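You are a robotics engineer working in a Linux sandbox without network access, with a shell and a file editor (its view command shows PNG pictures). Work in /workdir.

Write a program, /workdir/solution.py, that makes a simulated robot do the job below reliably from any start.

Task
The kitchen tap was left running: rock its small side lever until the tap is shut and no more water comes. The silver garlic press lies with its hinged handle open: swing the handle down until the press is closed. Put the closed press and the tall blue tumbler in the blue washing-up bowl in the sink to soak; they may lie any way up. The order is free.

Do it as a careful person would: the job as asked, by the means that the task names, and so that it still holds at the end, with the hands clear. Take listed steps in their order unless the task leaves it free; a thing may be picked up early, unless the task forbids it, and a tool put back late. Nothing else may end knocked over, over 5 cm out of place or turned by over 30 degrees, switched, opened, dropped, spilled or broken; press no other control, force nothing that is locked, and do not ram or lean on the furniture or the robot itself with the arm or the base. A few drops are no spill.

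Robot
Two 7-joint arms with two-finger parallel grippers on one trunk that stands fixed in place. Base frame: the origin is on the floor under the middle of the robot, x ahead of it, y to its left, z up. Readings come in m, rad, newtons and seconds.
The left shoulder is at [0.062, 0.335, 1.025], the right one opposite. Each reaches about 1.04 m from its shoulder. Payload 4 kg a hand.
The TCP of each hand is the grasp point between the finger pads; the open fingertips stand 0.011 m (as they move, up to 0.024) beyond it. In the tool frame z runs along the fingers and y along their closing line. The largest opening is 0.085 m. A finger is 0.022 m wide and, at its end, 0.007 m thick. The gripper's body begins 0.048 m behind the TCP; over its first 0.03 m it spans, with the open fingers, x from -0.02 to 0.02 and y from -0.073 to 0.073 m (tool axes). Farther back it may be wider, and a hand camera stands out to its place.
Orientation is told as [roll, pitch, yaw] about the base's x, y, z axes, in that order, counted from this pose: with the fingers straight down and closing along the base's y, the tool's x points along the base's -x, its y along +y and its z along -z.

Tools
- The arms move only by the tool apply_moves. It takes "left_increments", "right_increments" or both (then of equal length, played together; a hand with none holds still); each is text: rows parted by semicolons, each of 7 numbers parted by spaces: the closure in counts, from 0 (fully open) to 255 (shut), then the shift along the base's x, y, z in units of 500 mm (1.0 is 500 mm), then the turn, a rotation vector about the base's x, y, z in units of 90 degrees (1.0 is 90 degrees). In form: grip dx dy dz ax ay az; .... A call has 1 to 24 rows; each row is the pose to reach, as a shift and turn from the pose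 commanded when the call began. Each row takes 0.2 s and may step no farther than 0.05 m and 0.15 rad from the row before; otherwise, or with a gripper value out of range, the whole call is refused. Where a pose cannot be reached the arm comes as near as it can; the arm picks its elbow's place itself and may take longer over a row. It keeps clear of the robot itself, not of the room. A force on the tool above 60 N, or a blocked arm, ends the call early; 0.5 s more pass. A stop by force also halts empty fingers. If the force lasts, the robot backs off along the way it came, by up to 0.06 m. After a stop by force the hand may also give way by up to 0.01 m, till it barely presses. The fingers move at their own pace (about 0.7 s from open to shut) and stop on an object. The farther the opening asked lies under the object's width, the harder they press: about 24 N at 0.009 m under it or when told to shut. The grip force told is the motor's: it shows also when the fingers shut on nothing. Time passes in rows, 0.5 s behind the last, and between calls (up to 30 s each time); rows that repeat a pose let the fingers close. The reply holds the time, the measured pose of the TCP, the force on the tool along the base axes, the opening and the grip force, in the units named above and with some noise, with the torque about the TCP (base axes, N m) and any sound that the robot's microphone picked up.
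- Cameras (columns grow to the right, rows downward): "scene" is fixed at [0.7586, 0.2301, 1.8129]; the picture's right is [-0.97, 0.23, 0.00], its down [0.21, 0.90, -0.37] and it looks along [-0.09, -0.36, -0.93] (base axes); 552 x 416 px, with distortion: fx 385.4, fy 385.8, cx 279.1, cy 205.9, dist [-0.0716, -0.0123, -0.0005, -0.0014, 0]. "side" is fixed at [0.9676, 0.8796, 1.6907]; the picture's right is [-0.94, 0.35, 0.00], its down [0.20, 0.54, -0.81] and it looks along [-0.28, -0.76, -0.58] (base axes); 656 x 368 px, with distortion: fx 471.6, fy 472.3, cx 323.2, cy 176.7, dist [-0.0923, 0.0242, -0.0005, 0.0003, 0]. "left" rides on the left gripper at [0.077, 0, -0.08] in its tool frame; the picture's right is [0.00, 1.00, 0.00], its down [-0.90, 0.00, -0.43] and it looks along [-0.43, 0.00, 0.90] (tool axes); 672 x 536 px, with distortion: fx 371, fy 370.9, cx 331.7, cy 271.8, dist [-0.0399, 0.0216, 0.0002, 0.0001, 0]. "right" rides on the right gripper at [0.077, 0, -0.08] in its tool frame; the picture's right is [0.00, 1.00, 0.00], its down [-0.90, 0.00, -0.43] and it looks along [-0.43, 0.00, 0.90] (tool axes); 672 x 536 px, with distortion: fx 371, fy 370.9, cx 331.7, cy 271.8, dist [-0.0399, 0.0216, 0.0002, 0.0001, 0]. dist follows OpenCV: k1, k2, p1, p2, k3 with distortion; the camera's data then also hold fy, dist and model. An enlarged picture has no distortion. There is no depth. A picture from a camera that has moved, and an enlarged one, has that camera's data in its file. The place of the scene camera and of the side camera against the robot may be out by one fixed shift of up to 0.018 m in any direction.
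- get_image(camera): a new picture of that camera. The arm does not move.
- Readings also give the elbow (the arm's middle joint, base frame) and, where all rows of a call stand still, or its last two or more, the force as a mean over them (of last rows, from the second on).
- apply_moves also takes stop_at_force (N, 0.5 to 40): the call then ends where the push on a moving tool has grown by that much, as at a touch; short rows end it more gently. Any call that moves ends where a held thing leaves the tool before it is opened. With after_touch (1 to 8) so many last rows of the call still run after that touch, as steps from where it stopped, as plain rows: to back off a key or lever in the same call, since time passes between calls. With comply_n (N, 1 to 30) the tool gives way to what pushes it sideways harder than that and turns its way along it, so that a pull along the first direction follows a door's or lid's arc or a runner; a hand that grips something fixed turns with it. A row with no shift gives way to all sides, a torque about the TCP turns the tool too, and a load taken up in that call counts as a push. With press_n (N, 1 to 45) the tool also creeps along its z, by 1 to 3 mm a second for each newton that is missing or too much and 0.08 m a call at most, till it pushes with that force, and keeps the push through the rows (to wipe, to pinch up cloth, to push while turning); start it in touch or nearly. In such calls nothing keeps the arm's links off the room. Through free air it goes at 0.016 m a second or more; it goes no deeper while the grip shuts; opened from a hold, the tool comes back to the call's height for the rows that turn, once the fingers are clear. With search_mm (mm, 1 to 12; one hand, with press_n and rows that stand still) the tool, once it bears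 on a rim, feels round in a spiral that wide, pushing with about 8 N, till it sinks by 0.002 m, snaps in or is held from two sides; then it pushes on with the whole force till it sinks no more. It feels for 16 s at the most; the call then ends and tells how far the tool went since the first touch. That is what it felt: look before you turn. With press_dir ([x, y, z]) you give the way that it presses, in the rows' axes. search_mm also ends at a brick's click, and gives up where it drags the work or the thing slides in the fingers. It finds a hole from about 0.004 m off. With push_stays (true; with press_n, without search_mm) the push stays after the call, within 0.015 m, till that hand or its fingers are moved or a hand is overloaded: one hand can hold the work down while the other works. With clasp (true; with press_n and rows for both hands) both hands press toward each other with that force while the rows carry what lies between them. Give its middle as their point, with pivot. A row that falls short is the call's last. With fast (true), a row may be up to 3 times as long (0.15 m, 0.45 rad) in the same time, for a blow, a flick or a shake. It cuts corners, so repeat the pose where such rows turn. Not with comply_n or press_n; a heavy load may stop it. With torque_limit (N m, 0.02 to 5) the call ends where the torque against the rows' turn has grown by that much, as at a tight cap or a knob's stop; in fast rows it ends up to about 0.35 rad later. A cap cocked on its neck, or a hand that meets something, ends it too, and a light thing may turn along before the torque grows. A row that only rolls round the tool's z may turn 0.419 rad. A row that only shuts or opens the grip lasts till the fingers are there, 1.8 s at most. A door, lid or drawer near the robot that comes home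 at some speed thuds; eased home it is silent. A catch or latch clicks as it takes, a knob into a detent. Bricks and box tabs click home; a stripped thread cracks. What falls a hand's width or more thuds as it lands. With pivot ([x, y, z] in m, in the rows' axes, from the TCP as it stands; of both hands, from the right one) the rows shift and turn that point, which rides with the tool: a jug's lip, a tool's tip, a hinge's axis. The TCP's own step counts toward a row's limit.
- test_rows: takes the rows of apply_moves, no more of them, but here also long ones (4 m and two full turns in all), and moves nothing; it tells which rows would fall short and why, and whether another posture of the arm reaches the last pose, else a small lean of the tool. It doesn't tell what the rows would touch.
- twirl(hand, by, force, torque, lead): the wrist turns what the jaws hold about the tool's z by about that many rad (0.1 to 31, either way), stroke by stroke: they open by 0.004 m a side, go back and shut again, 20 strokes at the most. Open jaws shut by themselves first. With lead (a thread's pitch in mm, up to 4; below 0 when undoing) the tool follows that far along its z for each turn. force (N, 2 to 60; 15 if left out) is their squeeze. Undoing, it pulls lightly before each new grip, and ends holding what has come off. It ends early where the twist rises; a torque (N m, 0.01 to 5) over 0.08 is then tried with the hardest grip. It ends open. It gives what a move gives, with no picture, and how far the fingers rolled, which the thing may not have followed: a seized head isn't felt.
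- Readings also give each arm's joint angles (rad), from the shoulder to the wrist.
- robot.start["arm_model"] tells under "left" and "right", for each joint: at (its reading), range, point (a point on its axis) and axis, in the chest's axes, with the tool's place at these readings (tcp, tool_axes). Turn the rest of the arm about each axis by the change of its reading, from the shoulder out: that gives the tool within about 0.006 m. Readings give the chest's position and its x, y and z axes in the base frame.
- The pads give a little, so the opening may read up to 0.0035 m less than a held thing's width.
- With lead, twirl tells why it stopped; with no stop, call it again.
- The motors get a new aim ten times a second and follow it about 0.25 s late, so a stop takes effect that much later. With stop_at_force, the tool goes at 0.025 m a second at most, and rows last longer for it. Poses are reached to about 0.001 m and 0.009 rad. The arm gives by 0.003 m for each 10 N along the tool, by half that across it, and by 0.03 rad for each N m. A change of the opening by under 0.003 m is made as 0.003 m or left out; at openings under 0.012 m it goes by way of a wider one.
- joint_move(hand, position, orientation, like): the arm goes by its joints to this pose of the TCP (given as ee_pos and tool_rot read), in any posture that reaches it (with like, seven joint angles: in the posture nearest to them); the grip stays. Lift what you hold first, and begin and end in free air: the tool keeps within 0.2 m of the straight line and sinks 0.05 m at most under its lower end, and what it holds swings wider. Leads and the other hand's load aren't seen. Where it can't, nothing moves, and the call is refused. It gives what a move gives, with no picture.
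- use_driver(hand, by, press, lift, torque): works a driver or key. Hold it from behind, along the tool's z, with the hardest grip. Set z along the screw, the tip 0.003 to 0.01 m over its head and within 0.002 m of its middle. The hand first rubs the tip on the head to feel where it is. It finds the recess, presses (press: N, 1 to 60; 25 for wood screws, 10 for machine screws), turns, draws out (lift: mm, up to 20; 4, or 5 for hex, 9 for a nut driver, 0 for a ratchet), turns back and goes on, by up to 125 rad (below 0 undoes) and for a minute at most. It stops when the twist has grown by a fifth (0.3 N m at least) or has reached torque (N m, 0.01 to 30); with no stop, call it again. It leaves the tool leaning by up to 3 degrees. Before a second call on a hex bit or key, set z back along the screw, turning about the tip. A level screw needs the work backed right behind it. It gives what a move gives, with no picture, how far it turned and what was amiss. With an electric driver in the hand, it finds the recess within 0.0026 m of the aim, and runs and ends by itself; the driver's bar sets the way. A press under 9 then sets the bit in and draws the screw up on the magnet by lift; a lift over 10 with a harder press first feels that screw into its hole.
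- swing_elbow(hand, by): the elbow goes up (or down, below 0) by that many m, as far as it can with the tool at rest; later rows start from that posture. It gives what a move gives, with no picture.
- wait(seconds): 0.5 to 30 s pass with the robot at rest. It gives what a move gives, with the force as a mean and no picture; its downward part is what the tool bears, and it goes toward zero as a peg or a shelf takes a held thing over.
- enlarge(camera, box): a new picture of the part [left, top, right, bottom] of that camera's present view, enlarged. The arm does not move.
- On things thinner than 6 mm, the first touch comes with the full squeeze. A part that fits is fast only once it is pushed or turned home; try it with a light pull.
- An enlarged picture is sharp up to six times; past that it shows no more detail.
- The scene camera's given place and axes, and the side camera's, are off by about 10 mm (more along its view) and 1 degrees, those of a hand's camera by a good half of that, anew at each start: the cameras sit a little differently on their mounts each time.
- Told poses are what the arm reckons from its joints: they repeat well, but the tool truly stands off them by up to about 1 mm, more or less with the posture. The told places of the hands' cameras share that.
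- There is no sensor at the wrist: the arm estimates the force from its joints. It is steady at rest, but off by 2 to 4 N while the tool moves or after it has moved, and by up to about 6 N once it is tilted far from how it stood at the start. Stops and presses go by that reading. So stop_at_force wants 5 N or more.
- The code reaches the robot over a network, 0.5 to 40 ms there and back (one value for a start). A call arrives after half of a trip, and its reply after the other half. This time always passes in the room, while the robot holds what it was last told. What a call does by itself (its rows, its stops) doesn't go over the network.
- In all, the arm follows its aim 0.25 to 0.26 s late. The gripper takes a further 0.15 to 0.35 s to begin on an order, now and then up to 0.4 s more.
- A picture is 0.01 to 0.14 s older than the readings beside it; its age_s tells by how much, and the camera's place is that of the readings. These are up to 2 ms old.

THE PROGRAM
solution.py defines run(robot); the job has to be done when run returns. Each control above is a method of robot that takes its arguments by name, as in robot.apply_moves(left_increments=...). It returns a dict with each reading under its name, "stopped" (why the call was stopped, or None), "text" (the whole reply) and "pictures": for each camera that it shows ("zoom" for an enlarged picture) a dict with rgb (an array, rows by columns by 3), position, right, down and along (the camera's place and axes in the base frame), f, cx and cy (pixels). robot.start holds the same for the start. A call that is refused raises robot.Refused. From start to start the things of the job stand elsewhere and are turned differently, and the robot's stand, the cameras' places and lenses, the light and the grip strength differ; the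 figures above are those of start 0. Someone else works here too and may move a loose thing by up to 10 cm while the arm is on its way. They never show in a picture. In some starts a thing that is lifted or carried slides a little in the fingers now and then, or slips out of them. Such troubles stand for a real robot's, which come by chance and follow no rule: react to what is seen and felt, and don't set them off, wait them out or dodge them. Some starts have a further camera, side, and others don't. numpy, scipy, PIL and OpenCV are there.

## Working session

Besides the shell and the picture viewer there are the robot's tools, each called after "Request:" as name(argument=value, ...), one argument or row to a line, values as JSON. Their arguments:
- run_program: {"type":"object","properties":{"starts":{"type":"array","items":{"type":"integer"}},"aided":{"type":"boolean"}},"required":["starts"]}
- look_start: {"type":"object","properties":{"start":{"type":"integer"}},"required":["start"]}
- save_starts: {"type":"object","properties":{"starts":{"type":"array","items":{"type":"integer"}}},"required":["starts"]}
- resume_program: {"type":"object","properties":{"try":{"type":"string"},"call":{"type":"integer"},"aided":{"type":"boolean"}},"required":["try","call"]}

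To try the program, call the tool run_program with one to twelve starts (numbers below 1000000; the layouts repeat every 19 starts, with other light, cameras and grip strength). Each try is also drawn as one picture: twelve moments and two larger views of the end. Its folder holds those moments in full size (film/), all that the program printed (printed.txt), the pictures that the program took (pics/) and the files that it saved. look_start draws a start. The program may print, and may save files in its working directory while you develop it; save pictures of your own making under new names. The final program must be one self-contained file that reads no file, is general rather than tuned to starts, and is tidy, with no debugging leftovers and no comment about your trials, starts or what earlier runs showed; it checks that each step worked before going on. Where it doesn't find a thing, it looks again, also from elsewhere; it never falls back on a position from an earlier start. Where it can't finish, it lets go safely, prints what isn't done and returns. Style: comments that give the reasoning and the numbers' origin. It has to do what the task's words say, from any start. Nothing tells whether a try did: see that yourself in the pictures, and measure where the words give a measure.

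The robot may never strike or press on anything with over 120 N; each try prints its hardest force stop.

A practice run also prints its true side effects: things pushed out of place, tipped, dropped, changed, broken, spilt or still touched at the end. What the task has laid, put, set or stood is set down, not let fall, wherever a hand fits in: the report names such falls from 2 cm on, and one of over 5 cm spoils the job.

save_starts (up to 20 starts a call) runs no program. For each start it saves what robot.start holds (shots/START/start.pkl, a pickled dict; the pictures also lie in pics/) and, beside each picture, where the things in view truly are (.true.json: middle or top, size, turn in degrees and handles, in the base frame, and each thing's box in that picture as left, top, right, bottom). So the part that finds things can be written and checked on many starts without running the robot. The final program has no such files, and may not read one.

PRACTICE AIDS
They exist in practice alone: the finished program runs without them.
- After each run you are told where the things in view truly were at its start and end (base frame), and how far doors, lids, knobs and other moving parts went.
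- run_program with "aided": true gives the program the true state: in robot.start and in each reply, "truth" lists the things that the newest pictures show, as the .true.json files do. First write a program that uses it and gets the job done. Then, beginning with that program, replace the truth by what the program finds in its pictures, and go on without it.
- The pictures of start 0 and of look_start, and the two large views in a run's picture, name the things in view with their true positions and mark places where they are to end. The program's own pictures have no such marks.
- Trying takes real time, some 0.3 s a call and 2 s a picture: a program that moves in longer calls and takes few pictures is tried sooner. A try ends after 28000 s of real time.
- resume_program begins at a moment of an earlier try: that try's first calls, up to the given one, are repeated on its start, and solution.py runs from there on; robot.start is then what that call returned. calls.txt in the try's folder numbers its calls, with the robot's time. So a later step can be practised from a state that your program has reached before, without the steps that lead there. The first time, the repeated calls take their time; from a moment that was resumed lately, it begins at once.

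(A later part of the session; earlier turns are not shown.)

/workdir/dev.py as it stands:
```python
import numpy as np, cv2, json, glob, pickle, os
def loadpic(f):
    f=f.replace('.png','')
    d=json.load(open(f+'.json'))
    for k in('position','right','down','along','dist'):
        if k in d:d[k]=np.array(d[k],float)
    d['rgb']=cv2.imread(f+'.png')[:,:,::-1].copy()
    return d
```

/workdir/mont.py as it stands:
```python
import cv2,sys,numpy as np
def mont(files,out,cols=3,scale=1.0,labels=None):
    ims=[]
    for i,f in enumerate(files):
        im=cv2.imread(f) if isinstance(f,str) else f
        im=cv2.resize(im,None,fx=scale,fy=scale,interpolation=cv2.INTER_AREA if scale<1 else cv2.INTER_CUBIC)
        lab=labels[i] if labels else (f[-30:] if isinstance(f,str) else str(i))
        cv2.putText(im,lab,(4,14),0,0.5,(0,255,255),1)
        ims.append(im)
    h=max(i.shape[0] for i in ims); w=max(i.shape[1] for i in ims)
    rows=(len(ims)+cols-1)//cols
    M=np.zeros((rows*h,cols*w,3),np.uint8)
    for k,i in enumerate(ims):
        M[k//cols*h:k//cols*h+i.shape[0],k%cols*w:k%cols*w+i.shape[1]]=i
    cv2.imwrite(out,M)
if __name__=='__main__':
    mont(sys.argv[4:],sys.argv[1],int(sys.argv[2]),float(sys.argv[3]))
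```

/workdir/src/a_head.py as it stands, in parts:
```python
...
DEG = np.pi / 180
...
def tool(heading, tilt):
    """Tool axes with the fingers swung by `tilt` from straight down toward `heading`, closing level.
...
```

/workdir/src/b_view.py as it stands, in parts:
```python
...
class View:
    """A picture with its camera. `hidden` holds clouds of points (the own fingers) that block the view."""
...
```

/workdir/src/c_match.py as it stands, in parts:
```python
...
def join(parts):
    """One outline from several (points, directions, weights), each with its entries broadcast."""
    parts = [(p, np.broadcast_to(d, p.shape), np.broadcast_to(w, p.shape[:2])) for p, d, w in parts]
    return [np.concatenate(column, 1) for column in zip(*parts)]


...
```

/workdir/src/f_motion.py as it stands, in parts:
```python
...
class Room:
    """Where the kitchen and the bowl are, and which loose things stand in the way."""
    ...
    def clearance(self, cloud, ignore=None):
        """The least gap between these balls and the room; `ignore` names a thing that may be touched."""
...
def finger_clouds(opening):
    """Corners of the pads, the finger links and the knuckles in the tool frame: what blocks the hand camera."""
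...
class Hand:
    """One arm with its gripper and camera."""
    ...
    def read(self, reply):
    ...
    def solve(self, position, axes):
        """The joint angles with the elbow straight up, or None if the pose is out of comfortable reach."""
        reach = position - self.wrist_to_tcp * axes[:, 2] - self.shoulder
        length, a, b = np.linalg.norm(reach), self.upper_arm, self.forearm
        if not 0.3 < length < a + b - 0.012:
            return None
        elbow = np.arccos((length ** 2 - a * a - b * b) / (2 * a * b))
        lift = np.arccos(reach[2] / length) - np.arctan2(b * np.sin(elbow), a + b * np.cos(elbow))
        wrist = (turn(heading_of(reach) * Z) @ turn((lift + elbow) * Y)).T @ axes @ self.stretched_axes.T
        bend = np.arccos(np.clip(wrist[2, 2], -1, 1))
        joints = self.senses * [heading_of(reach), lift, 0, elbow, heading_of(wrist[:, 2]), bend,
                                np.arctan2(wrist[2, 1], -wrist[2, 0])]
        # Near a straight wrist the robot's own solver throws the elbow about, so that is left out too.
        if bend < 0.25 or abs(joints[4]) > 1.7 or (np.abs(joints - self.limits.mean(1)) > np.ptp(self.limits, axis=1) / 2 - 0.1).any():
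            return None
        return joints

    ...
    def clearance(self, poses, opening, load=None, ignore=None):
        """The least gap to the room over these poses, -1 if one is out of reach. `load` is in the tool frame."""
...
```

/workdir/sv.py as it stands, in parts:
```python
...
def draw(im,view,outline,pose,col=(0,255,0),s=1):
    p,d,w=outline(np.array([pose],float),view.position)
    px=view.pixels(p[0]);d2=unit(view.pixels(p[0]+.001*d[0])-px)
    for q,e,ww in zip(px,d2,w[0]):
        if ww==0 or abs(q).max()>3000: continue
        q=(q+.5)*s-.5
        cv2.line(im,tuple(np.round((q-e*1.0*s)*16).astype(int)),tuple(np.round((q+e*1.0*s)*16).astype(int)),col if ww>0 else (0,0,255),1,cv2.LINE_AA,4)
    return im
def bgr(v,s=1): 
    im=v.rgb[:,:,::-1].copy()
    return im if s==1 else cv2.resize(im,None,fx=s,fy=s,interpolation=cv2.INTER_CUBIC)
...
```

```bash
cd /workdir && cut -c1-190 runs/010_start0/log.txt | sed 's/\[[-0-9. ]*\] *\(the\|$\)/ \1/' | head -190
```

```text
   t 0.0 left [0.3558 0.1221 1.1998] w 0.0851 [0. 0. 0.]  
   t 0.0 right [ 0.3917 -0.2406  1.1848] w 0.0851 [0. 0. 0.]  
   t 10.1 right [ 0.5039 -0.2273  1.2002] w 0.0851 [ 0. -1.  2.]  
LOOK 0 right | handle [0.587, -0.25, 0.988] 59.9 | press [0.549, -0.286, 0.916] (-47.0, 0) | bowl [0.785, 0.065, 0.798] (180.0, 0) | tumbler [0.548, 0.212, 1.003] (176.0, 0)
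   t 15.0 right [ 0.5026 -0.1472  1.1699] w 0.0851 [ 0. -0.  2.]  
LOOK 1 right | handle [0.587, -0.25, 0.988] 59.9 | press [0.549, -0.286, 0.916] (-47.0, 0) | bowl [0.785, 0.065, 0.798] (180.0, 0) | tumbler [0.548, 0.212, 1.003] (176.0, 0)
   t 20.3 right [ 0.6919 -0.1239  1.2194] w 0.0851 [ 2. -1. -0.]  
LOOK 2 right | handle [0.587, -0.25, 0.988] 59.9 | press [0.549, -0.286, 0.916] (-47.0, 0) | bowl [0.785, 0.065, 0.798] (180.0, 0) | tumbler [0.548, 0.212, 1.003] (176.0, 0)
mount right  
frame [ 0.6319 -0.1052  0.0182] [ 0.6366 -0.0978 -0.0005] 0.939460362524109
bowl  
fit press [ 0.6097 -0.2268  0.924   3.9028  0.      0.      1.051 ] 191 0.58
fit press [ 0.6095 -0.2269  0.924   3.9055  0.      0.      1.0539] 190 0.58
fit press [ 0.6084 -0.2293  0.924   3.8966  0.      0.      1.0717] 197 0.6
fit press [ 0.6086 -0.2296  0.924   3.8926  0.      0.      1.0711] 195 0.59
   t 31.5 right [ 0.6921 -0.1237  1.2201] w 0.0000 [ 2. -1.  2.]  
   t 33.2 right [ 0.7862 -0.1079  1.1094] w 0.0000 [-1.  0.  2.]  
LOOK 3 right | handle [0.587, -0.25, 0.988] 59.9 | press [0.549, -0.286, 0.916] (-47.0, 0) | bowl [0.785, 0.065, 0.798] (180.0, 0) | tumbler [0.548, 0.212, 1.003] (176.0, 0)
lever [14.   0.5] 0.91
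stream 0.6916974195280883
   t 35.0 right [ 0.9073 -0.1106  1.0437] w 0.0000 [ 1. -1.  1.]  
   t 37.9 right [ 0.9378 -0.107   1.0183] w 0.0000 [-2. -0.  2.]  
   t 41.6 right [ 0.917  -0.107   1.0005] w 0.0000 [-0. -1.  4.] [ 0.3  1.   0.   0.8  0.3  0.6 -0.4] stopped in row 16 (right hand): the force on the t 
   t 42.5 right [ 0.9368 -0.1086  1.0159] w 0.0000 [-1. -0.  2.]  
   t 43.6 right [ 0.9072 -0.1096  1.0431] w 0.0000 [ 0. -0.  1.]  
   t 45.1 right [ 0.7857 -0.1085  1.1088] w 0.0000 [-0.  1.  2.]  
   t 45.9 right [ 0.786  -0.1074  1.1112] w 0.0000 [-0.  0.  2.]  
LOOK 4 right | tap [0.942, -0.101, 0.958] -0.0 | handle [0.587, -0.25, 0.988] 59.9 | press [0.549, -0.286, 0.916] (-47.0, 0) | bowl [0.785, 0.065, 0.798] (180.0, 0) | tumbler [0.548, 0.212, 
lever [1.  0.5] 0.76
stream 0.12909339915543896
   t 49.9 right [ 0.4299 -0.3303  1.2401] w 0.0000 [1. 0. 2.]  
   t 57.1 left [0.4667 0.4025 1.2598] w 0.0851 [2. 2. 1.]  
LOOK 5 left | tap [0.942, -0.101, 0.958] -0.0 | handle [0.587, -0.25, 0.988] 59.9 | press [0.549, -0.286, 0.916] (-47.0, 0) | bowl [0.785, 0.065, 0.798] (180.0, 0) | tumbler [0.548, 0.212, 1
   t 62.1 left [0.5069 0.2321 1.2505] w 0.0851 [1. 1. 3.]  
LOOK 6 left | tap [0.942, -0.101, 0.958] -0.0 | handle [0.587, -0.25, 0.988] 59.9 | press [0.549, -0.286, 0.916] (-47.0, 0) | bowl [0.785, 0.065, 0.798] (180.0, 0) | tumbler [0.548, 0.212, 1
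   t 71.2 left [0.5067 0.4522 1.2499] w 0.0851 [2. 0. 1.]  
LOOK 7 left | tap [0.942, -0.101, 0.958] -0.0 | handle [0.587, -0.25, 0.988] 59.9 | press [0.549, -0.286, 0.916] (-47.0, 0) | bowl [0.785, 0.065, 0.798] (180.0, 0) | tumbler [0.548, 0.212, 1
mount left  
fit tumbler [0.5491 0.212  0.903  0.     0.    ] 322 0.88 1.0
fit tumbler [0.6171 0.3451 0.903  0.     0.    ] 58 0.13 0.0
fit tumbler [0.5235 0.2714 0.903  0.     0.    ] 100 0.27 0.11
fit tumbler [0.5491 0.212  0.903  0.     0.    ] 322 0.88 1.0
fit tumbler [0.6203 0.2693 0.903  0.     0.    ] 70 0.15 0.03
fit tumbler [0.6557 0.3971 0.903  0.     0.    ] 67 0.15 0.0
fit tumbler [0.5491 0.212  0.903  0.     0.    ] 322 0.88 1.0
fit tumbler [0.6117 0.3451 0.903  0.     0.    ] 56 0.12 0.0
fit tumbler [0.6204 0.2693 0.903  0.     0.    ] 70 0.15 0.03
   t 76.3 left [0.4302 0.4202 1.2401] w 0.0851 [1. 0. 0.]  
close gaps  
   t 77.3 right [ 0.4299 -0.3299  1.2403] w 0.0000 [1. 0. 1.]  
   t 85.3 right [ 0.5954 -0.2412  1.1558] w 0.0000 [ 0.  1. -0.]  
LOOK 8 right | tap [0.942, -0.101, 0.958] -0.0 | handle [0.587, -0.25, 0.988] 59.9 | press [0.549, -0.286, 0.916] (-47.0, 0) | bowl [0.785, 0.065, 0.798] (180.0, 0) | tumbler [0.548, 0.212, 
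fit press [ 0.6042 -0.2324  0.924   3.8998  0.      0.      1.1044] 75 0.6
   t 88.6 right [ 0.5944 -0.2419  1.0885] w 0.0000 [-1.  1.  2.]  
LOOK 9 right | tap [0.942, -0.101, 0.958] -0.0 | handle [0.587, -0.25, 0.988] 59.9 | press [0.549, -0.286, 0.916] (-47.0, 0) | bowl [0.785, 0.065, 0.798] (180.0, 0) | tumbler [0.548, 0.212, 
fit press [ 0.6062 -0.2313  0.924   3.8984  0.      0.      1.095 ] 57 0.46
   t 89.8 right [ 0.5947 -0.2422  1.1541] w 0.0000 [-1.  0. -1.]  
   t 96.9 right [ 0.5069 -0.2179  1.1997] w 0.0000 [-1. -1.  0.]  
LOOK 10 right | tap [0.942, -0.101, 0.958] -0.0 | handle [0.587, -0.25, 0.988] 59.9 | press [0.549, -0.286, 0.916] (-47.0, 0) | bowl [0.785, 0.065, 0.798] (180.0, 0) | tumbler [0.548, 0.212,
   t 101.6 right [ 0.5069 -0.1373  1.1699] w 0.0000 [-2.  0.  1.]  
LOOK 11 right | tap [0.942, -0.101, 0.958] -0.0 | handle [0.587, -0.25, 0.988] 59.9 | press [0.549, -0.286, 0.916] (-47.0, 0) | bowl [0.785, 0.065, 0.798] (180.0, 0) | tumbler [0.548, 0.212,
fit press [ 0.6087 -0.2297  0.924   3.8936  0.      0.      1.0665] 190 0.64
fit press [ 0.6084 -0.2294  0.924   3.898   0.      0.      1.0683] 189 0.63
fit press [ 0.6086 -0.2296  0.924   3.8962  0.      0.      1.0689] 189 0.63
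fit press [ 0.6086 -0.2297  0.924   3.8946  0.      0.      1.0678] 190 0.64
close gaps  
   t 106.6 right [ 0.5069 -0.1375  1.1698] w 0.0000 [-2.  0.  1.]  
   t 109.8 right [ 0.5961 -0.2421  1.1553] w 0.0000 [-1.  0.  0.]  
LOOK 12 right | tap [0.942, -0.101, 0.958] -0.0 | handle [0.587, -0.25, 0.988] 59.9 | press [0.549, -0.286, 0.916] (-47.0, 0) | bowl [0.785, 0.065, 0.798] (180.0, 0) | tumbler [0.548, 0.212,
fit press [ 0.6048 -0.2327  0.924   3.8967  0.      0.      1.1037] 75 0.59
   t 110.6 right [ 0.5949 -0.2417  1.159 ] w 0.0000 [1. 3. 0.]  
LOOK 13 right | tap [0.942, -0.101, 0.958] -0.0 | handle [0.587, -0.25, 0.988] 59.9 | press [0.549, -0.286, 0.916] (-47.0, 0) | bowl [0.785, 0.065, 0.798] (180.0, 0) | tumbler [0.548, 0.212,
fit press [ 0.6045 -0.2324  0.924   3.8986  0.      0.      1.1039] 72 0.57
   t 114.0 right [ 0.5942 -0.2419  1.0893] w 0.0000 [3. 3. 0.]  
LOOK 14 right | tap [0.942, -0.101, 0.958] -0.0 | handle [0.587, -0.25, 0.988] 59.9 | press [0.549, -0.286, 0.916] (-47.0, 0) | bowl [0.785, 0.065, 0.798] (180.0, 0) | tumbler [0.548, 0.212,
fit press [ 0.6052 -0.232   0.924   3.9008  0.      0.      1.1032] 61 0.49
   t 122.2 right [ 0.5225 -0.3104  0.96  ] w 0.0000 [1. 1. 2.] [ 0.1  0.4  0.   1.6 -0.   1.1 -2.4] stopped in row 24 (right hand): the force on the t 
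   t 123.3 right [ 0.5219 -0.3106  0.9799] w 0.0000 [-1.  0. -0.]  
   t 125.1 right [ 0.522  -0.3106  0.9803] w 0.0504 [-1.  0. -0.]  
   t 126.4 right [ 0.5224 -0.3101  1.0935] w 0.0504 [ 2. -1. -0.]  
LOOK 15 right | tap [0.942, -0.101, 0.958] -0.0 | handle [0.559, -0.277, 0.929] -0.0 | press [0.549, -0.286, 0.916] (-47.0, 0) | bowl [0.785, 0.065, 0.798] (180.0, 0) | tumbler [0.548, 0.212
fit press [ 0.61   -0.2275  0.924   3.8968  0.      0.      0.0084] 99 0.78
grip 0 25.0
   t 127.7 right [ 0.5223 -0.3101  1.0935] w 0.0451 [ 2. -1.  0.]  
   t 129.7 right [ 0.5559 -0.2783  1.0432] w 0.0451 [ 1.  2. -1.]  
LOOK 16 right | tap [0.942, -0.101, 0.958] -0.0 | handle [0.559, -0.277, 0.929] -0.0 | press [0.549, -0.286, 0.916] (-47.0, 0) | bowl [0.785, 0.065, 0.798] (180.0, 0) | tumbler [0.548, 0.212
fit press [ 0.6095 -0.2277  0.924   3.8973  0.      0.     -0.0073] 78 0.86
   t 133.2 right [ 0.5544 -0.2798  0.9721] w 0.0451 [1. 2. 1.]  
LOOK 17 right | tap [0.942, -0.101, 0.958] -0.0 | handle [0.559, -0.277, 0.929] -0.0 | press [0.549, -0.286, 0.916] (-47.0, 0) | bowl [0.785, 0.065, 0.798] (180.0, 0) | tumbler [0.548, 0.212
fit press [ 0.6101 -0.227   0.924   3.9024  0.      0.      0.0151] 84 0.8
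   t 135.4 right [ 0.556  -0.2782  0.9331] w 0.0451 [1. 4. 0.]  
   t 136.7 right [ 0.5559 -0.2783  0.9331] w 0.0178 [1. 3. 0.]  
   t 137.8 right [ 0.556  -0.2788  0.9535] w 0.0178 [ 2.  0. -2.]  
   t 143.1 right [0.7803 0.0456 0.953 ] w 0.0178 [ 1. -1.  1.]  
LOOK 18 right | tap [0.942, -0.101, 0.958] -0.0 | handle [0.777, 0.044, 0.948] 0.0 | press [0.79, 0.049, 0.935] (110.0, 0) | bowl [0.785, 0.065, 0.798] (180.0, 0) | tumbler [0.548, 0.212, 1.
bowl  
   t 143.9 right [0.7794 0.0455 0.9534] w 0.0178 [0. 0. 1.]  
   t 148.6 right [0.7791 0.0459 0.8471] w 0.0178 [-0. -0.  1.]  
LOOK 19 right | tap [0.942, -0.101, 0.958] -0.0 | handle [0.776, 0.045, 0.843] -0.0 | press [0.789, 0.049, 0.829] (109.0, 0) | bowl [0.785, 0.065, 0.798] (180.0, 0) | tumbler [0.548, 0.212, 
bowl None
   t 149.4 right [0.7792 0.0461 0.8478] w 0.0178 [-0. -0.  1.]  
   t 153.7 right [0.78   0.0457 0.7679] w 0.0178 [ 1. -2.  2.] [ 0.4  1.3 -0.5  0.8  0.7  0.8 -0.5] stopped in row 10 (right hand): the force on the t 
set down  
   t 155.2 right [0.78   0.0456 0.7679] w 0.0403 [ 1. -1.  1.]  
   t 157.2 right [0.7791 0.0462 0.9658] w 0.0403 [-2.  2.  1.]  
LOOK 20 right | tap [0.942, -0.101, 0.958] -0.0 | handle [0.777, 0.045, 0.764] -0.0 | press [0.79, 0.049, 0.751] (110.0, 0) | bowl [0.785, 0.065, 0.798] (180.0, 0) | tumbler [0.548, 0.212, 1
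   t 158.6 right [0.7769 0.0457 1.0306] w 0.0403 [-1. -1.  1.]  
LOOK 21 right | tap [0.942, -0.101, 0.958] -0.0 | handle [0.777, 0.045, 0.764] -0.0 | press [0.79, 0.049, 0.751] (110.0, 0) | bowl [0.785, 0.065, 0.798] (180.0, 0) | tumbler [0.548, 0.212, 1
fit press [ 0.7106  0.0202  0.759   0.3412  0.      0.     -0.0309] 147 0.8
   t 162.8 right [ 0.4299 -0.3301  1.2399] w 0.0403 [-2.  0.  2.]  
   t 163.8 left [0.4303 0.4203 1.24  ] w 0.0851 [-1.  1.  1.]  
   t 166.1 left [0.5489 0.2121 1.1876] w 0.0851 [-0.  1.  0.]  
LOOK 22 left | tap [0.942, -0.101, 0.958] -0.0 | handle [0.777, 0.045, 0.764] -0.0 | press [0.79, 0.049, 0.751] (110.0, 0) | bowl [0.785, 0.065, 0.798] (180.0, 0) | tumbler [0.548, 0.212, 1.
fit tumbler [0.5492 0.2125 0.903  0.     0.    ] 49 0.99 0.0
   t 169.2 left [0.5498 0.2126 1.1261] w 0.0851 [2. 2. 4.]  
LOOK 23 left | tap [0.942, -0.101, 0.958] -0.0 | handle [0.777, 0.045, 0.764] -0.0 | press [0.79, 0.049, 0.751] (110.0, 0) | bowl [0.785, 0.065, 0.798] (180.0, 0) | tumbler [0.548, 0.212, 1.
fit tumbler [0.5485 0.2124 0.903  0.     0.    ] 45 0.9 0.0
   t 170.6 left [0.5483 0.2119 1.0784] w 0.0851 [1. 1. 3.]  
   t 172.4 left [0.5484 0.2121 1.0787] w 0.0689 [-0.  1.  1.]  
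   t 173.5 left [0.548  0.2124 1.098 ] w 0.0689 [1. 2. 0.]  
   t 175.7 left [0.7628 0.1036 1.0987] w 0.0689 [ 2.  1. -0.]  
LOOK 24 left | tap [0.942, -0.101, 0.958] -0.0 | handle [0.777, 0.045, 0.764] -0.0 | press [0.79, 0.049, 0.751] (110.0, 0) | bowl [0.785, 0.065, 0.798] (180.0, 0) | tumbler [0.763, 0.104, 1.
bowl  
   t 176.5 left [0.767  0.104  1.0983] w 0.0689 [-0.  1.  3.]  
   t 181.3 left [0.7678 0.1037 0.9937] w 0.0689 [2. 1. 3.]  
LOOK 25 left | tap [0.942, -0.101, 0.958] -0.0 | handle [0.777, 0.045, 0.764] -0.0 | press [0.79, 0.049, 0.751] (110.0, 0) | bowl [0.785, 0.065, 0.798] (180.0, 0) | tumbler [0.768, 0.104, 0.
bowl  
   t 182.1 left [0.766  0.1039 0.9936] w 0.0689 [2. 0. 2.]  
   t 186.4 left [0.7661 0.1039 0.9136] w 0.0689 [1. 0. 3.] [ 0.3  0.8  0.   1.3  0.1  0.4 -0.1] stopped in row 10 (left hand): the force on the to 
set down  
   t 187.7 left [0.7661 0.1039 0.9135] w 0.0847 [1. 0. 2.]  
   t 189.2 left [0.7656 0.105  0.9737] w 0.0847 [ 3. -1.  2.]  
   t 190.5 left [0.722  0.1158 1.0398] w 0.0847 [1. 2. 3.]  
LOOK 26 left | tap [0.942, -0.101, 0.958] -0.0 | handle [0.777, 0.044, 0.764] -0.0 | press [0.79, 0.048, 0.751] (109.0, 0) | bowl [0.785, 0.065, 0.798] (180.0, 0) | tumbler [0.776, 0.081, 0.
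fit tumbler [0.7603 0.1116 0.738  0.     0.    ] 8 0.15 0.0
   t 193.6 left [0.4665 0.4026 1.2604] w 0.0847 [2. 2. 1.]  
LOOK 27 left | tap [0.942, -0.101, 0.958] -0.0 | handle [0.777, 0.044, 0.764] -0.0 | press [0.79, 0.048, 0.751] (109.0, 0) | bowl [0.785, 0.065, 0.798] (180.0, 0) | tumbler [0.776, 0.081, 0.
   t 198.6 left [0.5068 0.2321 1.2498] w 0.0847 [1. 2. 3.]  
LOOK 28 left | tap [0.942, -0.101, 0.958] -0.0 | handle [0.777, 0.044, 0.764] -0.0 | press [0.79, 0.048, 0.751] (109.0, 0) | bowl [0.785, 0.065, 0.798] (180.0, 0) | tumbler [0.776, 0.081, 0.
fit tumbler [0.6172 0.3449 0.903  0.     0.    ] 59 0.2 0.0
fit tumbler [0.6208 0.2443 0.903  0.     0.    ] 57 0.19 0.03
fit tumbler [0.6353 0.4578 0.903  0.     0.    ] 49 0.16 0.0
fit tumbler [0.621  0.2444 0.903  0.     0.    ] 57 0.19 0.03
fit tumbler [0.6527 0.3967 0.903  0.     0.    ] 53 0.17 0.0
fit tumbler [0.5293 0.2358 0.903  0.     0.    ] 61 0.3 0.0
   t 207.4 left [0.5069 0.4529 1.2497] w 0.0847 [2. 2. 2.]  
LOOK 29 left | tap [0.942, -0.101, 0.958] -0.0 | handle [0.777, 0.044, 0.764] -0.0 | press [0.79, 0.048, 0.751] (109.0, 0) | bowl [0.785, 0.065, 0.798] (180.0, 0) | tumbler [0.776, 0.081, 0.
fit tumbler [0.6292 0.2559 0.903  0.     0.    ] 45 0.15 0.05
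fit tumbler [0.6603 0.4025 0.903  0.     0.    ] 63 0.21 0.0
fit tumbler [0.5284 0.2455 0.903  0.     0.    ] 56 0.28 0.0
fit tumbler [0.6147 0.3747 0.903  0.     0.    ] 36 0.12 0.0
fit tumbler [0.6292 0.256  0.903  0.     0.    ] 45 0.15 0.06
fit tumbler [0.5214 0.3712 0.903  0.     0.    ] 79 0.26 0.0
   t 212.5 left [0.4763 0.1518 1.2602] w 0.0847 [3. 1. 1.]  
LOOK 30 left | tap [0.942, -0.101, 0.958] -0.0 | handle [0.777, 0.044, 0.764] -0.0 | press [0.79, 0.048, 0.751] (109.0, 0) | bowl [0.785, 0.065, 0.798] (180.0, 0) | tumbler [0.776, 0.081, 0.
fit tumbler [0.6048 0.369  0.903  0.     0.    ] 22 0.09 0.0
fit tumbler [0.6225 0.272  0.903  0.     0.    ] 28 0.09 0.03
fit tumbler [0.5213 0.3713 0.903  0.     0.    ] 67 0.36 0.0
fit tumbler [0.6144 0.1983 0.903  0.     0.    ] 34 0.11 0.11
fit tumbler [0.5216 0.1306 0.903  0.     0.    ] 47 0.22 0.01
fit tumbler [0.6132 0.0862 0.903  0.     0.    ] 39 0.13 0.15
   t 216.2 left [0.4766 0.5824 1.2598] w 0.0847 [0. 0. 2.]  
LOOK 31 left | tap [0.942, -0.101, 0.958] -0.0 | handle [0.777, 0.044, 0.764] -0.0 | press [0.79, 0.048, 0.751] (109.0, 0) | bowl [0.785, 0.065, 0.798] (180.0, 0) | tumbler [0.776, 0.081, 0.
fit tumbler [0.6105 0.2024 0.903  0.     0.    ] 47 0.25 0.0
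fit tumbler [0.5231 0.1386 0.903  0.     0.    ] 23 0.33 0.0
fit tumbler [0.6328 0.0818 0.903  0.     0.    ] 37 0.24 0.3
fit tumbler [0.53   0.6518 0.903  0.     0.    ] 43 0.29 0.0
fit tumbler [0.5289 0.613  0.903  0.     0.    ] 20 0.34 0.0
fit tumbler [0.5288 0.534  0.903  0.     0.    ] 43 0.27 0.0
   t 218.4 left [0.4667 0.4018 1.26  ] w 0.0847 [1. 1. 2.]  
LOOK 32 left | tap [0.942, -0.101, 0.958] -0.0 | handle [0.777, 0.044, 0.764] -0.0 | press [0.79, 0.048, 0.751] (109.0, 0) | bowl [0.785, 0.065, 0.798] (180.0, 0) | tumbler [0.776, 0.081, 0.
fit tumbler [0.5226 0.6406 0.903  0.     0.    ] 70 0.25 0.0
fit tumbler [0.5208 0.6091 0.903  0.     0.    ] 56 0.27 0.0
fit tumbler [0.5251 0.5337 0.903  0.     0.    ] 73 0.24 0.0
fit tumbler [0.6163 0.3451 0.903  0.     0.    ] 42 0.15 0.04
fit tumbler [0.6348 0.448  0.903  0.     0.    ] 46 0.15 0.0
fit tumbler [0.6285 0.2324 0.903  0.     0.    ] 20 0.1 0.09
   t 223.7 left [0.5066 0.2319 1.25  ] w 0.0847 [1. 1. 3.]  
LOOK 33 left | tap [0.942, -0.101, 0.958] -0.0 | handle [0.777, 0.044, 0.764] -0.0 | press [0.79, 0.048, 0.751] (109.0, 0) | bowl [0.785, 0.065, 0.798] (180.0, 0) | tumbler [0.776, 0.081, 0.
fit tumbler [0.6171 0.3449 0.903  0.     0.    ] 54 0.18 0.0
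fit tumbler [0.6351 0.457  0.903  0.     0.    ] 52 0.17 0.0
fit tumbler [0.6212 0.2476 0.903  0.     0.    ] 53 0.18 0.01
fit tumbler [0.6212 0.2475 0.903  0.     0.    ] 53 0.18 0.02
fit tumbler [0.656  0.3982 0.903  0.     0.    ] 60 0.2 0.0
fit tumbler [0.5293 0.2354 0.903  0.     0.    ] 60 0.3 0.0
```

```bash
cd /workdir && cat >> sv.py <<'EOF'
def looks(d):
    L=pickle.load(open(d+'/looks.pkl','rb'));out=[]
    for name,pic,pos,ax,op,load,tr in L['looks']:
        pic['rgb']=cv2.imdecode(pic['rgb'],1)
        cl=finger_clouds(op)
        if len(load): cl.append(np.vstack([load[:,:3]+1.3*load[:,3:]*w for w in (X,-X,Y,-Y)]))
        v=View(pic,L['mounts'][name],[pos+c@ax.T for c in cl]);v.truth={t['name']:t for t in tr};v.tcp=pos;v.tool=ax;out.append(v)
    return out,Room(L['frame'])
EOF
cat > lk.py <<'EOF'
from sv import *
V,room=looks(sys.argv[1]);ids=list(map(int,sys.argv[2:]))
mont([bgr(V[i]) for i in ids],'view/s.png',4 if len(ids)>6 else 3,.6 if len(ids)>6 else .75,[str(i) for i in ids])
EOF
python lk.py runs/010_start0 8 9 18 19 20 21 22 23 24 25 26 28; grep -n "LOOK 26" runs/010_start0/log.txt; ls runs/010_start0/film
```

```text
134:LOOK 26 left | tap [0.942, -0.101, 0.958] -0.0 | handle [0.777, 0.044, 0.764] -0.0 | press [0.79, 0.048, 0.751] (109.0, 0) | bowl [0.785, 0.065, 0.798] (180.0, 0) | tumbler [0.776, 0.081, 0.79] (107.0, 90)
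00_0s.png
01_20s.png
02_44s.png
03_57s.png
04_71s.png
05_97s.png
06_114s.png
07_137s.png
08_154s.png
09_172s.png
10_207s.png
11_224s.png
```

View /workdir/view/s.png

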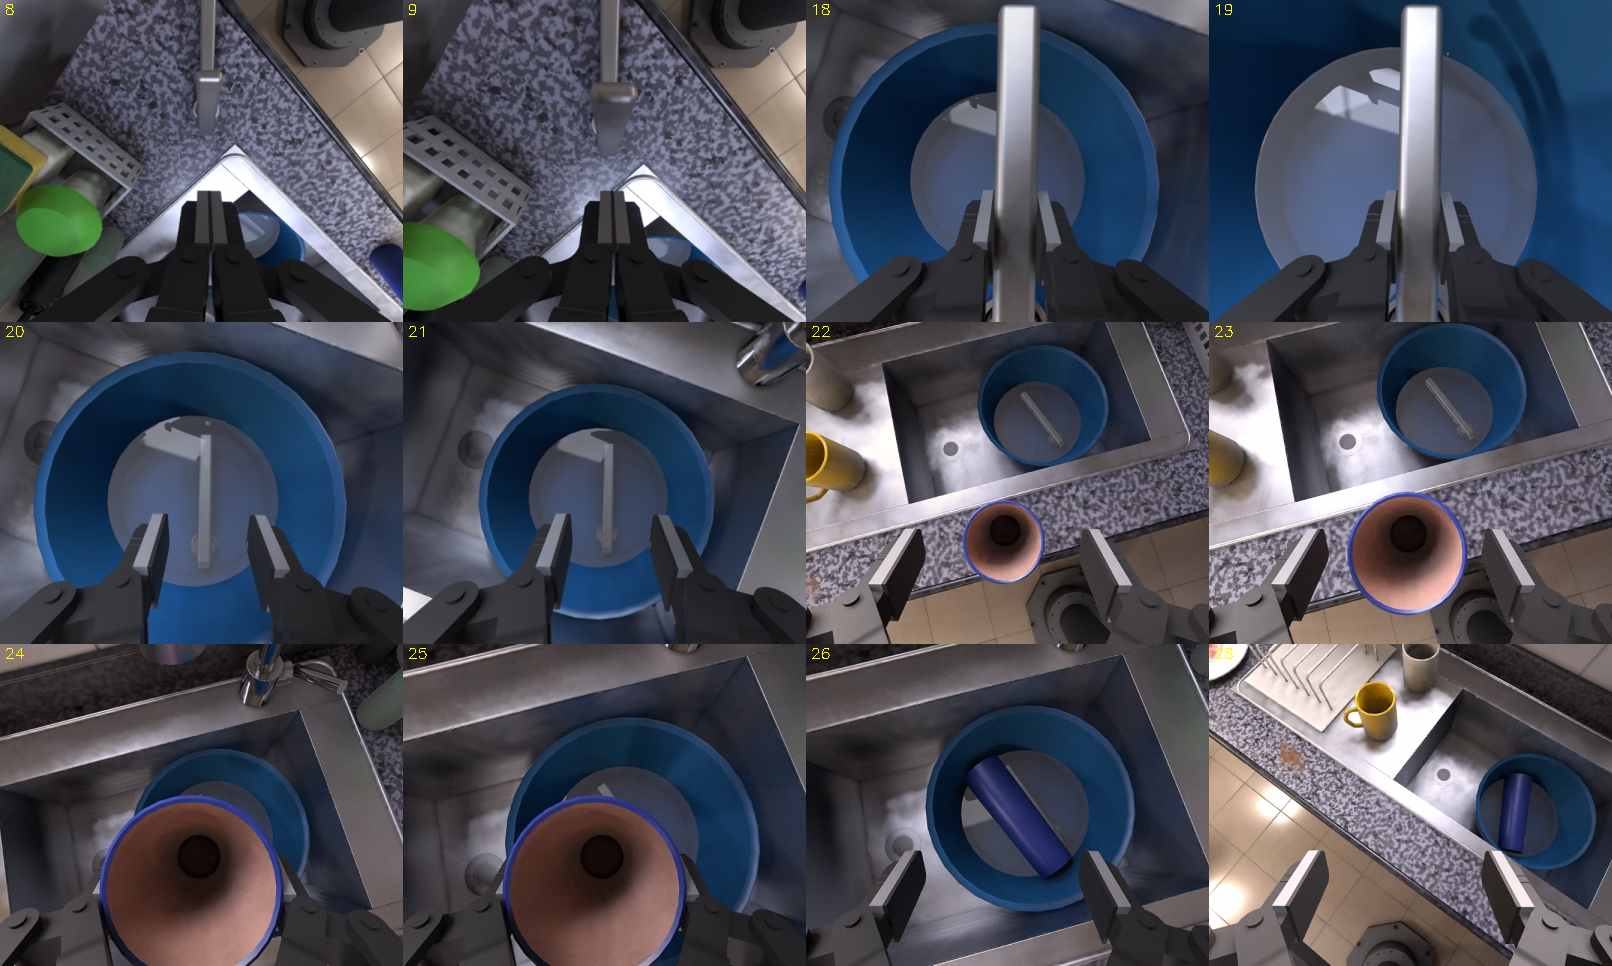

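```bash
cd /workdir && grep -n " 18[2-9]\.\| 190" runs/010_start0/calls.txt; cat > exp_tail.py <<'EOF'


def T(r,n='tall tumbler'):
    for t in r.get('truth',[]):
        if t['name']==n: return t['centre'],t.get('yaw'),t.get('tilt')
def run(robot):
    def mv(rows,**k):
        r=robot.apply_moves(left_increments=rows,**k);return r
    r=robot.wait(seconds=1);print(r['left_force'],T(robot.get_image(camera='left')))
    for g in (45,35,20,0):
        r=mv('%d 0 0 0 0 0 0;%d 0 0 0 0 0 0'%(g,g));print(g,r['left_gripper_width'],r['left_force'],T(robot.get_image(camera='left')))
    for i in range(3):
        r=robot.wait(seconds=2);print(r['left_force'],T(robot.get_image(camera='left')))
    for i in range(4):
        r=mv('0 0 0 0.02 0 0 0;0 0 0 0.03 0 0 0');print(r['left_ee_pos'],T(robot.get_image(camera='left')))
EOF
cp exp_tail.py solution.py
```

```text
82:82 182.1 s apply_moves
83:83 186.4 s apply_moves
84:84 187.7 s apply_moves
85:85 189.2 s apply_moves
86:86 190.5 s apply_moves
87:87 190.5 s get_image
```

Request:
resume_program(
  try="010_start0",
  call=83,
  aided=true,
)

```text
start 0: the program ran to its end; ended at 205 s after 24 calls; force stops 0; side effects: tall tumbler was let fall 5 cm into its place; picture: runs/011_start0/film.png
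truly, at the start (base frame, m): kitchen tap middle [0.948, -0.101, 0.965], turned to 14.0 degrees (shut 0.0, open 40.0); garlic press handle middle [0.587, -0.25, 0.988], turned to 59.9 degrees (shut 0.0, open 115.0); garlic press middle [0.549, -0.286, 0.916], turned -47.0 degrees; washing-up bowl middle [0.785, 0.065, 0.798], turned 180.0 degrees; tall tumbler middle [0.548, 0.212, 1.003], turned 176.0 degrees; floral tea towel middle [0.585, -0.522, 1.213], its own corners [[0.584, -0.535, 1.485], [0.655, -0.552, 1.194], [0.596, -0.524, 0.989], [0.491, -0.556, 1.106]], 11% lying open; small pot holder middle [0.576, -0.544, 1.361], its own corners [[0.575, -0.545, 1.424], [0.522, -0.529, 1.361], [0.577, -0.541, 1.301], [0.631, -0.542, 1.363]], 34% lying open
truly, at the end (base frame, m): kitchen tap middle [0.942, -0.101, 0.958], turned to -0.0 degrees (shut 0.0, open 40.0); garlic press handle middle [0.777, 0.044, 0.764], turned to -0.0 degrees (shut 0.0, open 115.0); garlic press middle [0.79, 0.048, 0.751], turned 109.0 degrees; washing-up bowl middle [0.785, 0.065, 0.798], turned 180.0 degrees; tall tumbler middle [0.775, 0.082, 0.79], turned 78.0 degrees; floral tea towel middle [0.585, -0.522, 1.213], its own corners [[0.584, -0.535, 1.485], [0.655, -0.552, 1.194], [0.596, -0.524, 0.989], [0.491, -0.556, 1.106]], 11% lying open; dish rag middle [0.924, 0.024, 1.162], its own corners [[0.954, 0.003, 1.102], [0.904, 0.061, 1.109], [0.9, 0.039, 1.118], [0.942, -0.023, 1.122]], 24% lying open; small pot holder middle [0.576, -0.544, 1.361], its own corners [[0.575, -0.545, 1.424], [0.522, -0.529, 1.361], [0.577, -0.541, 1.301], [0.631, -0.542, 1.363]], 34% lying open; hand soap bottle middle [0.895, -0.203, 0.99], turned -90.0 degrees; hand soap bottle pump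 middle [0.881, -0.203, 1.103], slid to -0.0 (shut 0.0, open 0.014); mug middle [0.717, 0.48, 0.952], turned 140.0 degrees; mug middle [0.906, 0.475, 0.952], turned 20.0 degrees; dish paste tub middle [0.825, -0.293, 0.965], turned 180.0 degrees; brush pot middle [0.998, -0.238, 0.958], turned 180.0 degrees; dish brush middle [0.998, -0.238, 1.04], turned 180.0 degrees; pot holder middle [0.769, -0.532, 1.402], its own corners [[0.769, -0.535, 1.487], [0.708, -0.506, 1.397], [0.772, -0.548, 1.323], [0.821, -0.493, 1.397]], 40% lying open
truly, parts that move: kitchen tap turns from 0 (shut) to 40 (open) degrees: 14 at the start, -0 to 14 on the way, -0 at the end; garlic press handle turns from 0 (shut) to 115 (open) degrees: 59.9 at the start, -0 to 59.9 on the way, -0 at the end; hand soap bottle pump slides from 0 (shut) to 14 (open) mm: -0 at the start, -0 to -0 on the way, -0 at the end; dish soap bottle pump slides from 0 (shut) to 14 (open) mm: -0 at the start, -0 to -0 on the way, -0 at the end
[0.9, 0.1, 3.2] ([0.766, 0.105, 0.838], 176.0, 0)
45 0.07 [0.7, 0.1, 1.9] ([0.779, 0.08, 0.803], -116.0, 79)
35 0.0738 [0.8, 0.2, 1.9] ([0.775, 0.082, 0.79], 79.0, 91)
20 0.0788 [0.7, 0.3, 1.9] ([0.775, 0.082, 0.79], 78.0, 91)
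0 0.0847 [0.8, 0.2, 1.8] ([0.775, 0.082, 0.79], 78.0, 91)
[0.8, 0.2, 1.9] ([0.775, 0.082, 0.79], 78.0, 91)
[0.8, 0.1, 1.9] ([0.775, 0.082, 0.79], 78.0, 91)
[0.8, 0.2, 2.0] ([0.775, 0.082, 0.79], 78.0, 91)
[0.766, 0.1045, 0.9291] ([0.775, 0.082, 0.79], 78.0, 91)
[0.7659, 0.1045, 0.9432] ([0.775, 0.082, 0.79], 78.0, 91)
[0.7659, 0.1044, 0.9588] ([0.775, 0.082, 0.79], 78.0, 91)
[0.7659, 0.1047, 0.974] ([0.775, 0.082, 0.79], 78.0, 91)
```

```bash
cd /workdir && cat >> sv.py <<'EOF'
class Fake:
    def __init__(s,i): s.start=pickle.load(open(f'shots/{i}/start.pkl','rb'));s.start.setdefault('stopped',None)
def note(*a): pass
EOF
cat > t6.py <<'EOF'
from sv import *
r=Fake(0);room=Room(np.array([.637,-.098,0]));L=Hand(r,'left',room)
print(L.limits.T,L.upper_arm,L.forearm,L.wrist_to_tcp,L.shoulder)
L.limits[4]=[-9,9]
import inspect
src=open('src/f_motion.py').read().replace('abs(joints[4]) > 1.7','abs(joints[4]) > 2.6');exec(src);L=Hand(r,'left',room)
for x in (.5,.58):
  for y in (0,.15,.3,.45,.57,.66):
    o=[]
    for h in (-90,-75,-60,-45,-30):
        A=tool(h*DEG,82*DEG);p=np.array([x,y,1.015])
        q=L.solve(p,A);q2=L.solve(p-.1*A[:,2],A)
        o.append('        --          ' if q is None or q2 is None else '%4.1f %4.1f %4.1f %4.1f%s'%(*q[3:],' ' if L.clearance([(p,A),(p-.1*A[:,2],A)],.085)>.01 else '!'))
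    print(x,y,'|'.join(o))
V,room=looks('runs/010_start0')
p=np.array([.61,-.228,.924,np.radians(223),0,0,np.radians(59.9)])
mont([draw(bgr(V[i],2),V[i],press_outline,p,s=2)[:620,450:950] for i in (8,9)],'view/s.png',2)
EOF
python t6.py
```

```text
[[-3.0543 -2.1991 -3.0543  0.0349 -3.0543 -2.042  -3.0543]
 [ 3.0543  2.1991  3.0543  2.5307  3.0543  2.042   3.0543]] 0.4207958820237998 0.3143886377874827 0.30950000632083663 [0.06   0.33   1.0249]
0.5 0  1.9 -1.5  1.4  2.6 | 2.1 -1.9  1.3  2.8 |        --          |        --          |        --          
0.5 0.15  1.8 -1.3  1.6  2.6 | 2.1 -1.5  1.5  2.8 |        --          |        --          |        --          
0.5 0.3         --          | 1.9 -1.2  1.6  2.7 | 2.1 -1.4  1.5  2.8 |        --          |        --          
0.5 0.45         --          |        --          | 1.7 -1.2  1.7  2.6 | 2.0 -1.3  1.5  2.7 | 2.3 -1.6  1.4  2.9 
0.5 0.57         --          |        --          |        --          | 1.6 -1.2  1.7  2.5 | 1.9 -1.4  1.5  2.7 
0.5 0.66         --          |        --          |        --          |        --          | 1.6 -1.3  1.6  2.5 
0.58 0  1.6 -1.5  1.4  2.4 | 1.9 -1.8  1.3  2.6 | 2.1 -2.2  1.2  2.9 |        --          |        --          
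0.58 0.15  1.5 -1.3  1.6  2.4 | 1.8 -1.5  1.4  2.6 | 2.1 -1.8  1.3  2.8 |        --          |        --          
0.58 0.3         --          | 1.6 -1.3  1.6  2.5 | 1.9 -1.5  1.5  2.6 | 2.2 -1.8  1.4  2.8 |        --          
0.58 0.45         --          |        --          | 1.5 -1.3  1.7  2.5 | 1.8 -1.5  1.5  2.6 | 2.1 -1.7  1.4  2.8 
0.58 0.57         --          |        --          |        --          | 1.5 -1.3  1.6  2.4 | 1.8 -1.5  1.4  2.6 
0.58 0.66         --          |        --          |        --          | 1.1 -1.3  1.7  2.2 | 1.5 -1.4  1.5  2.4 
```

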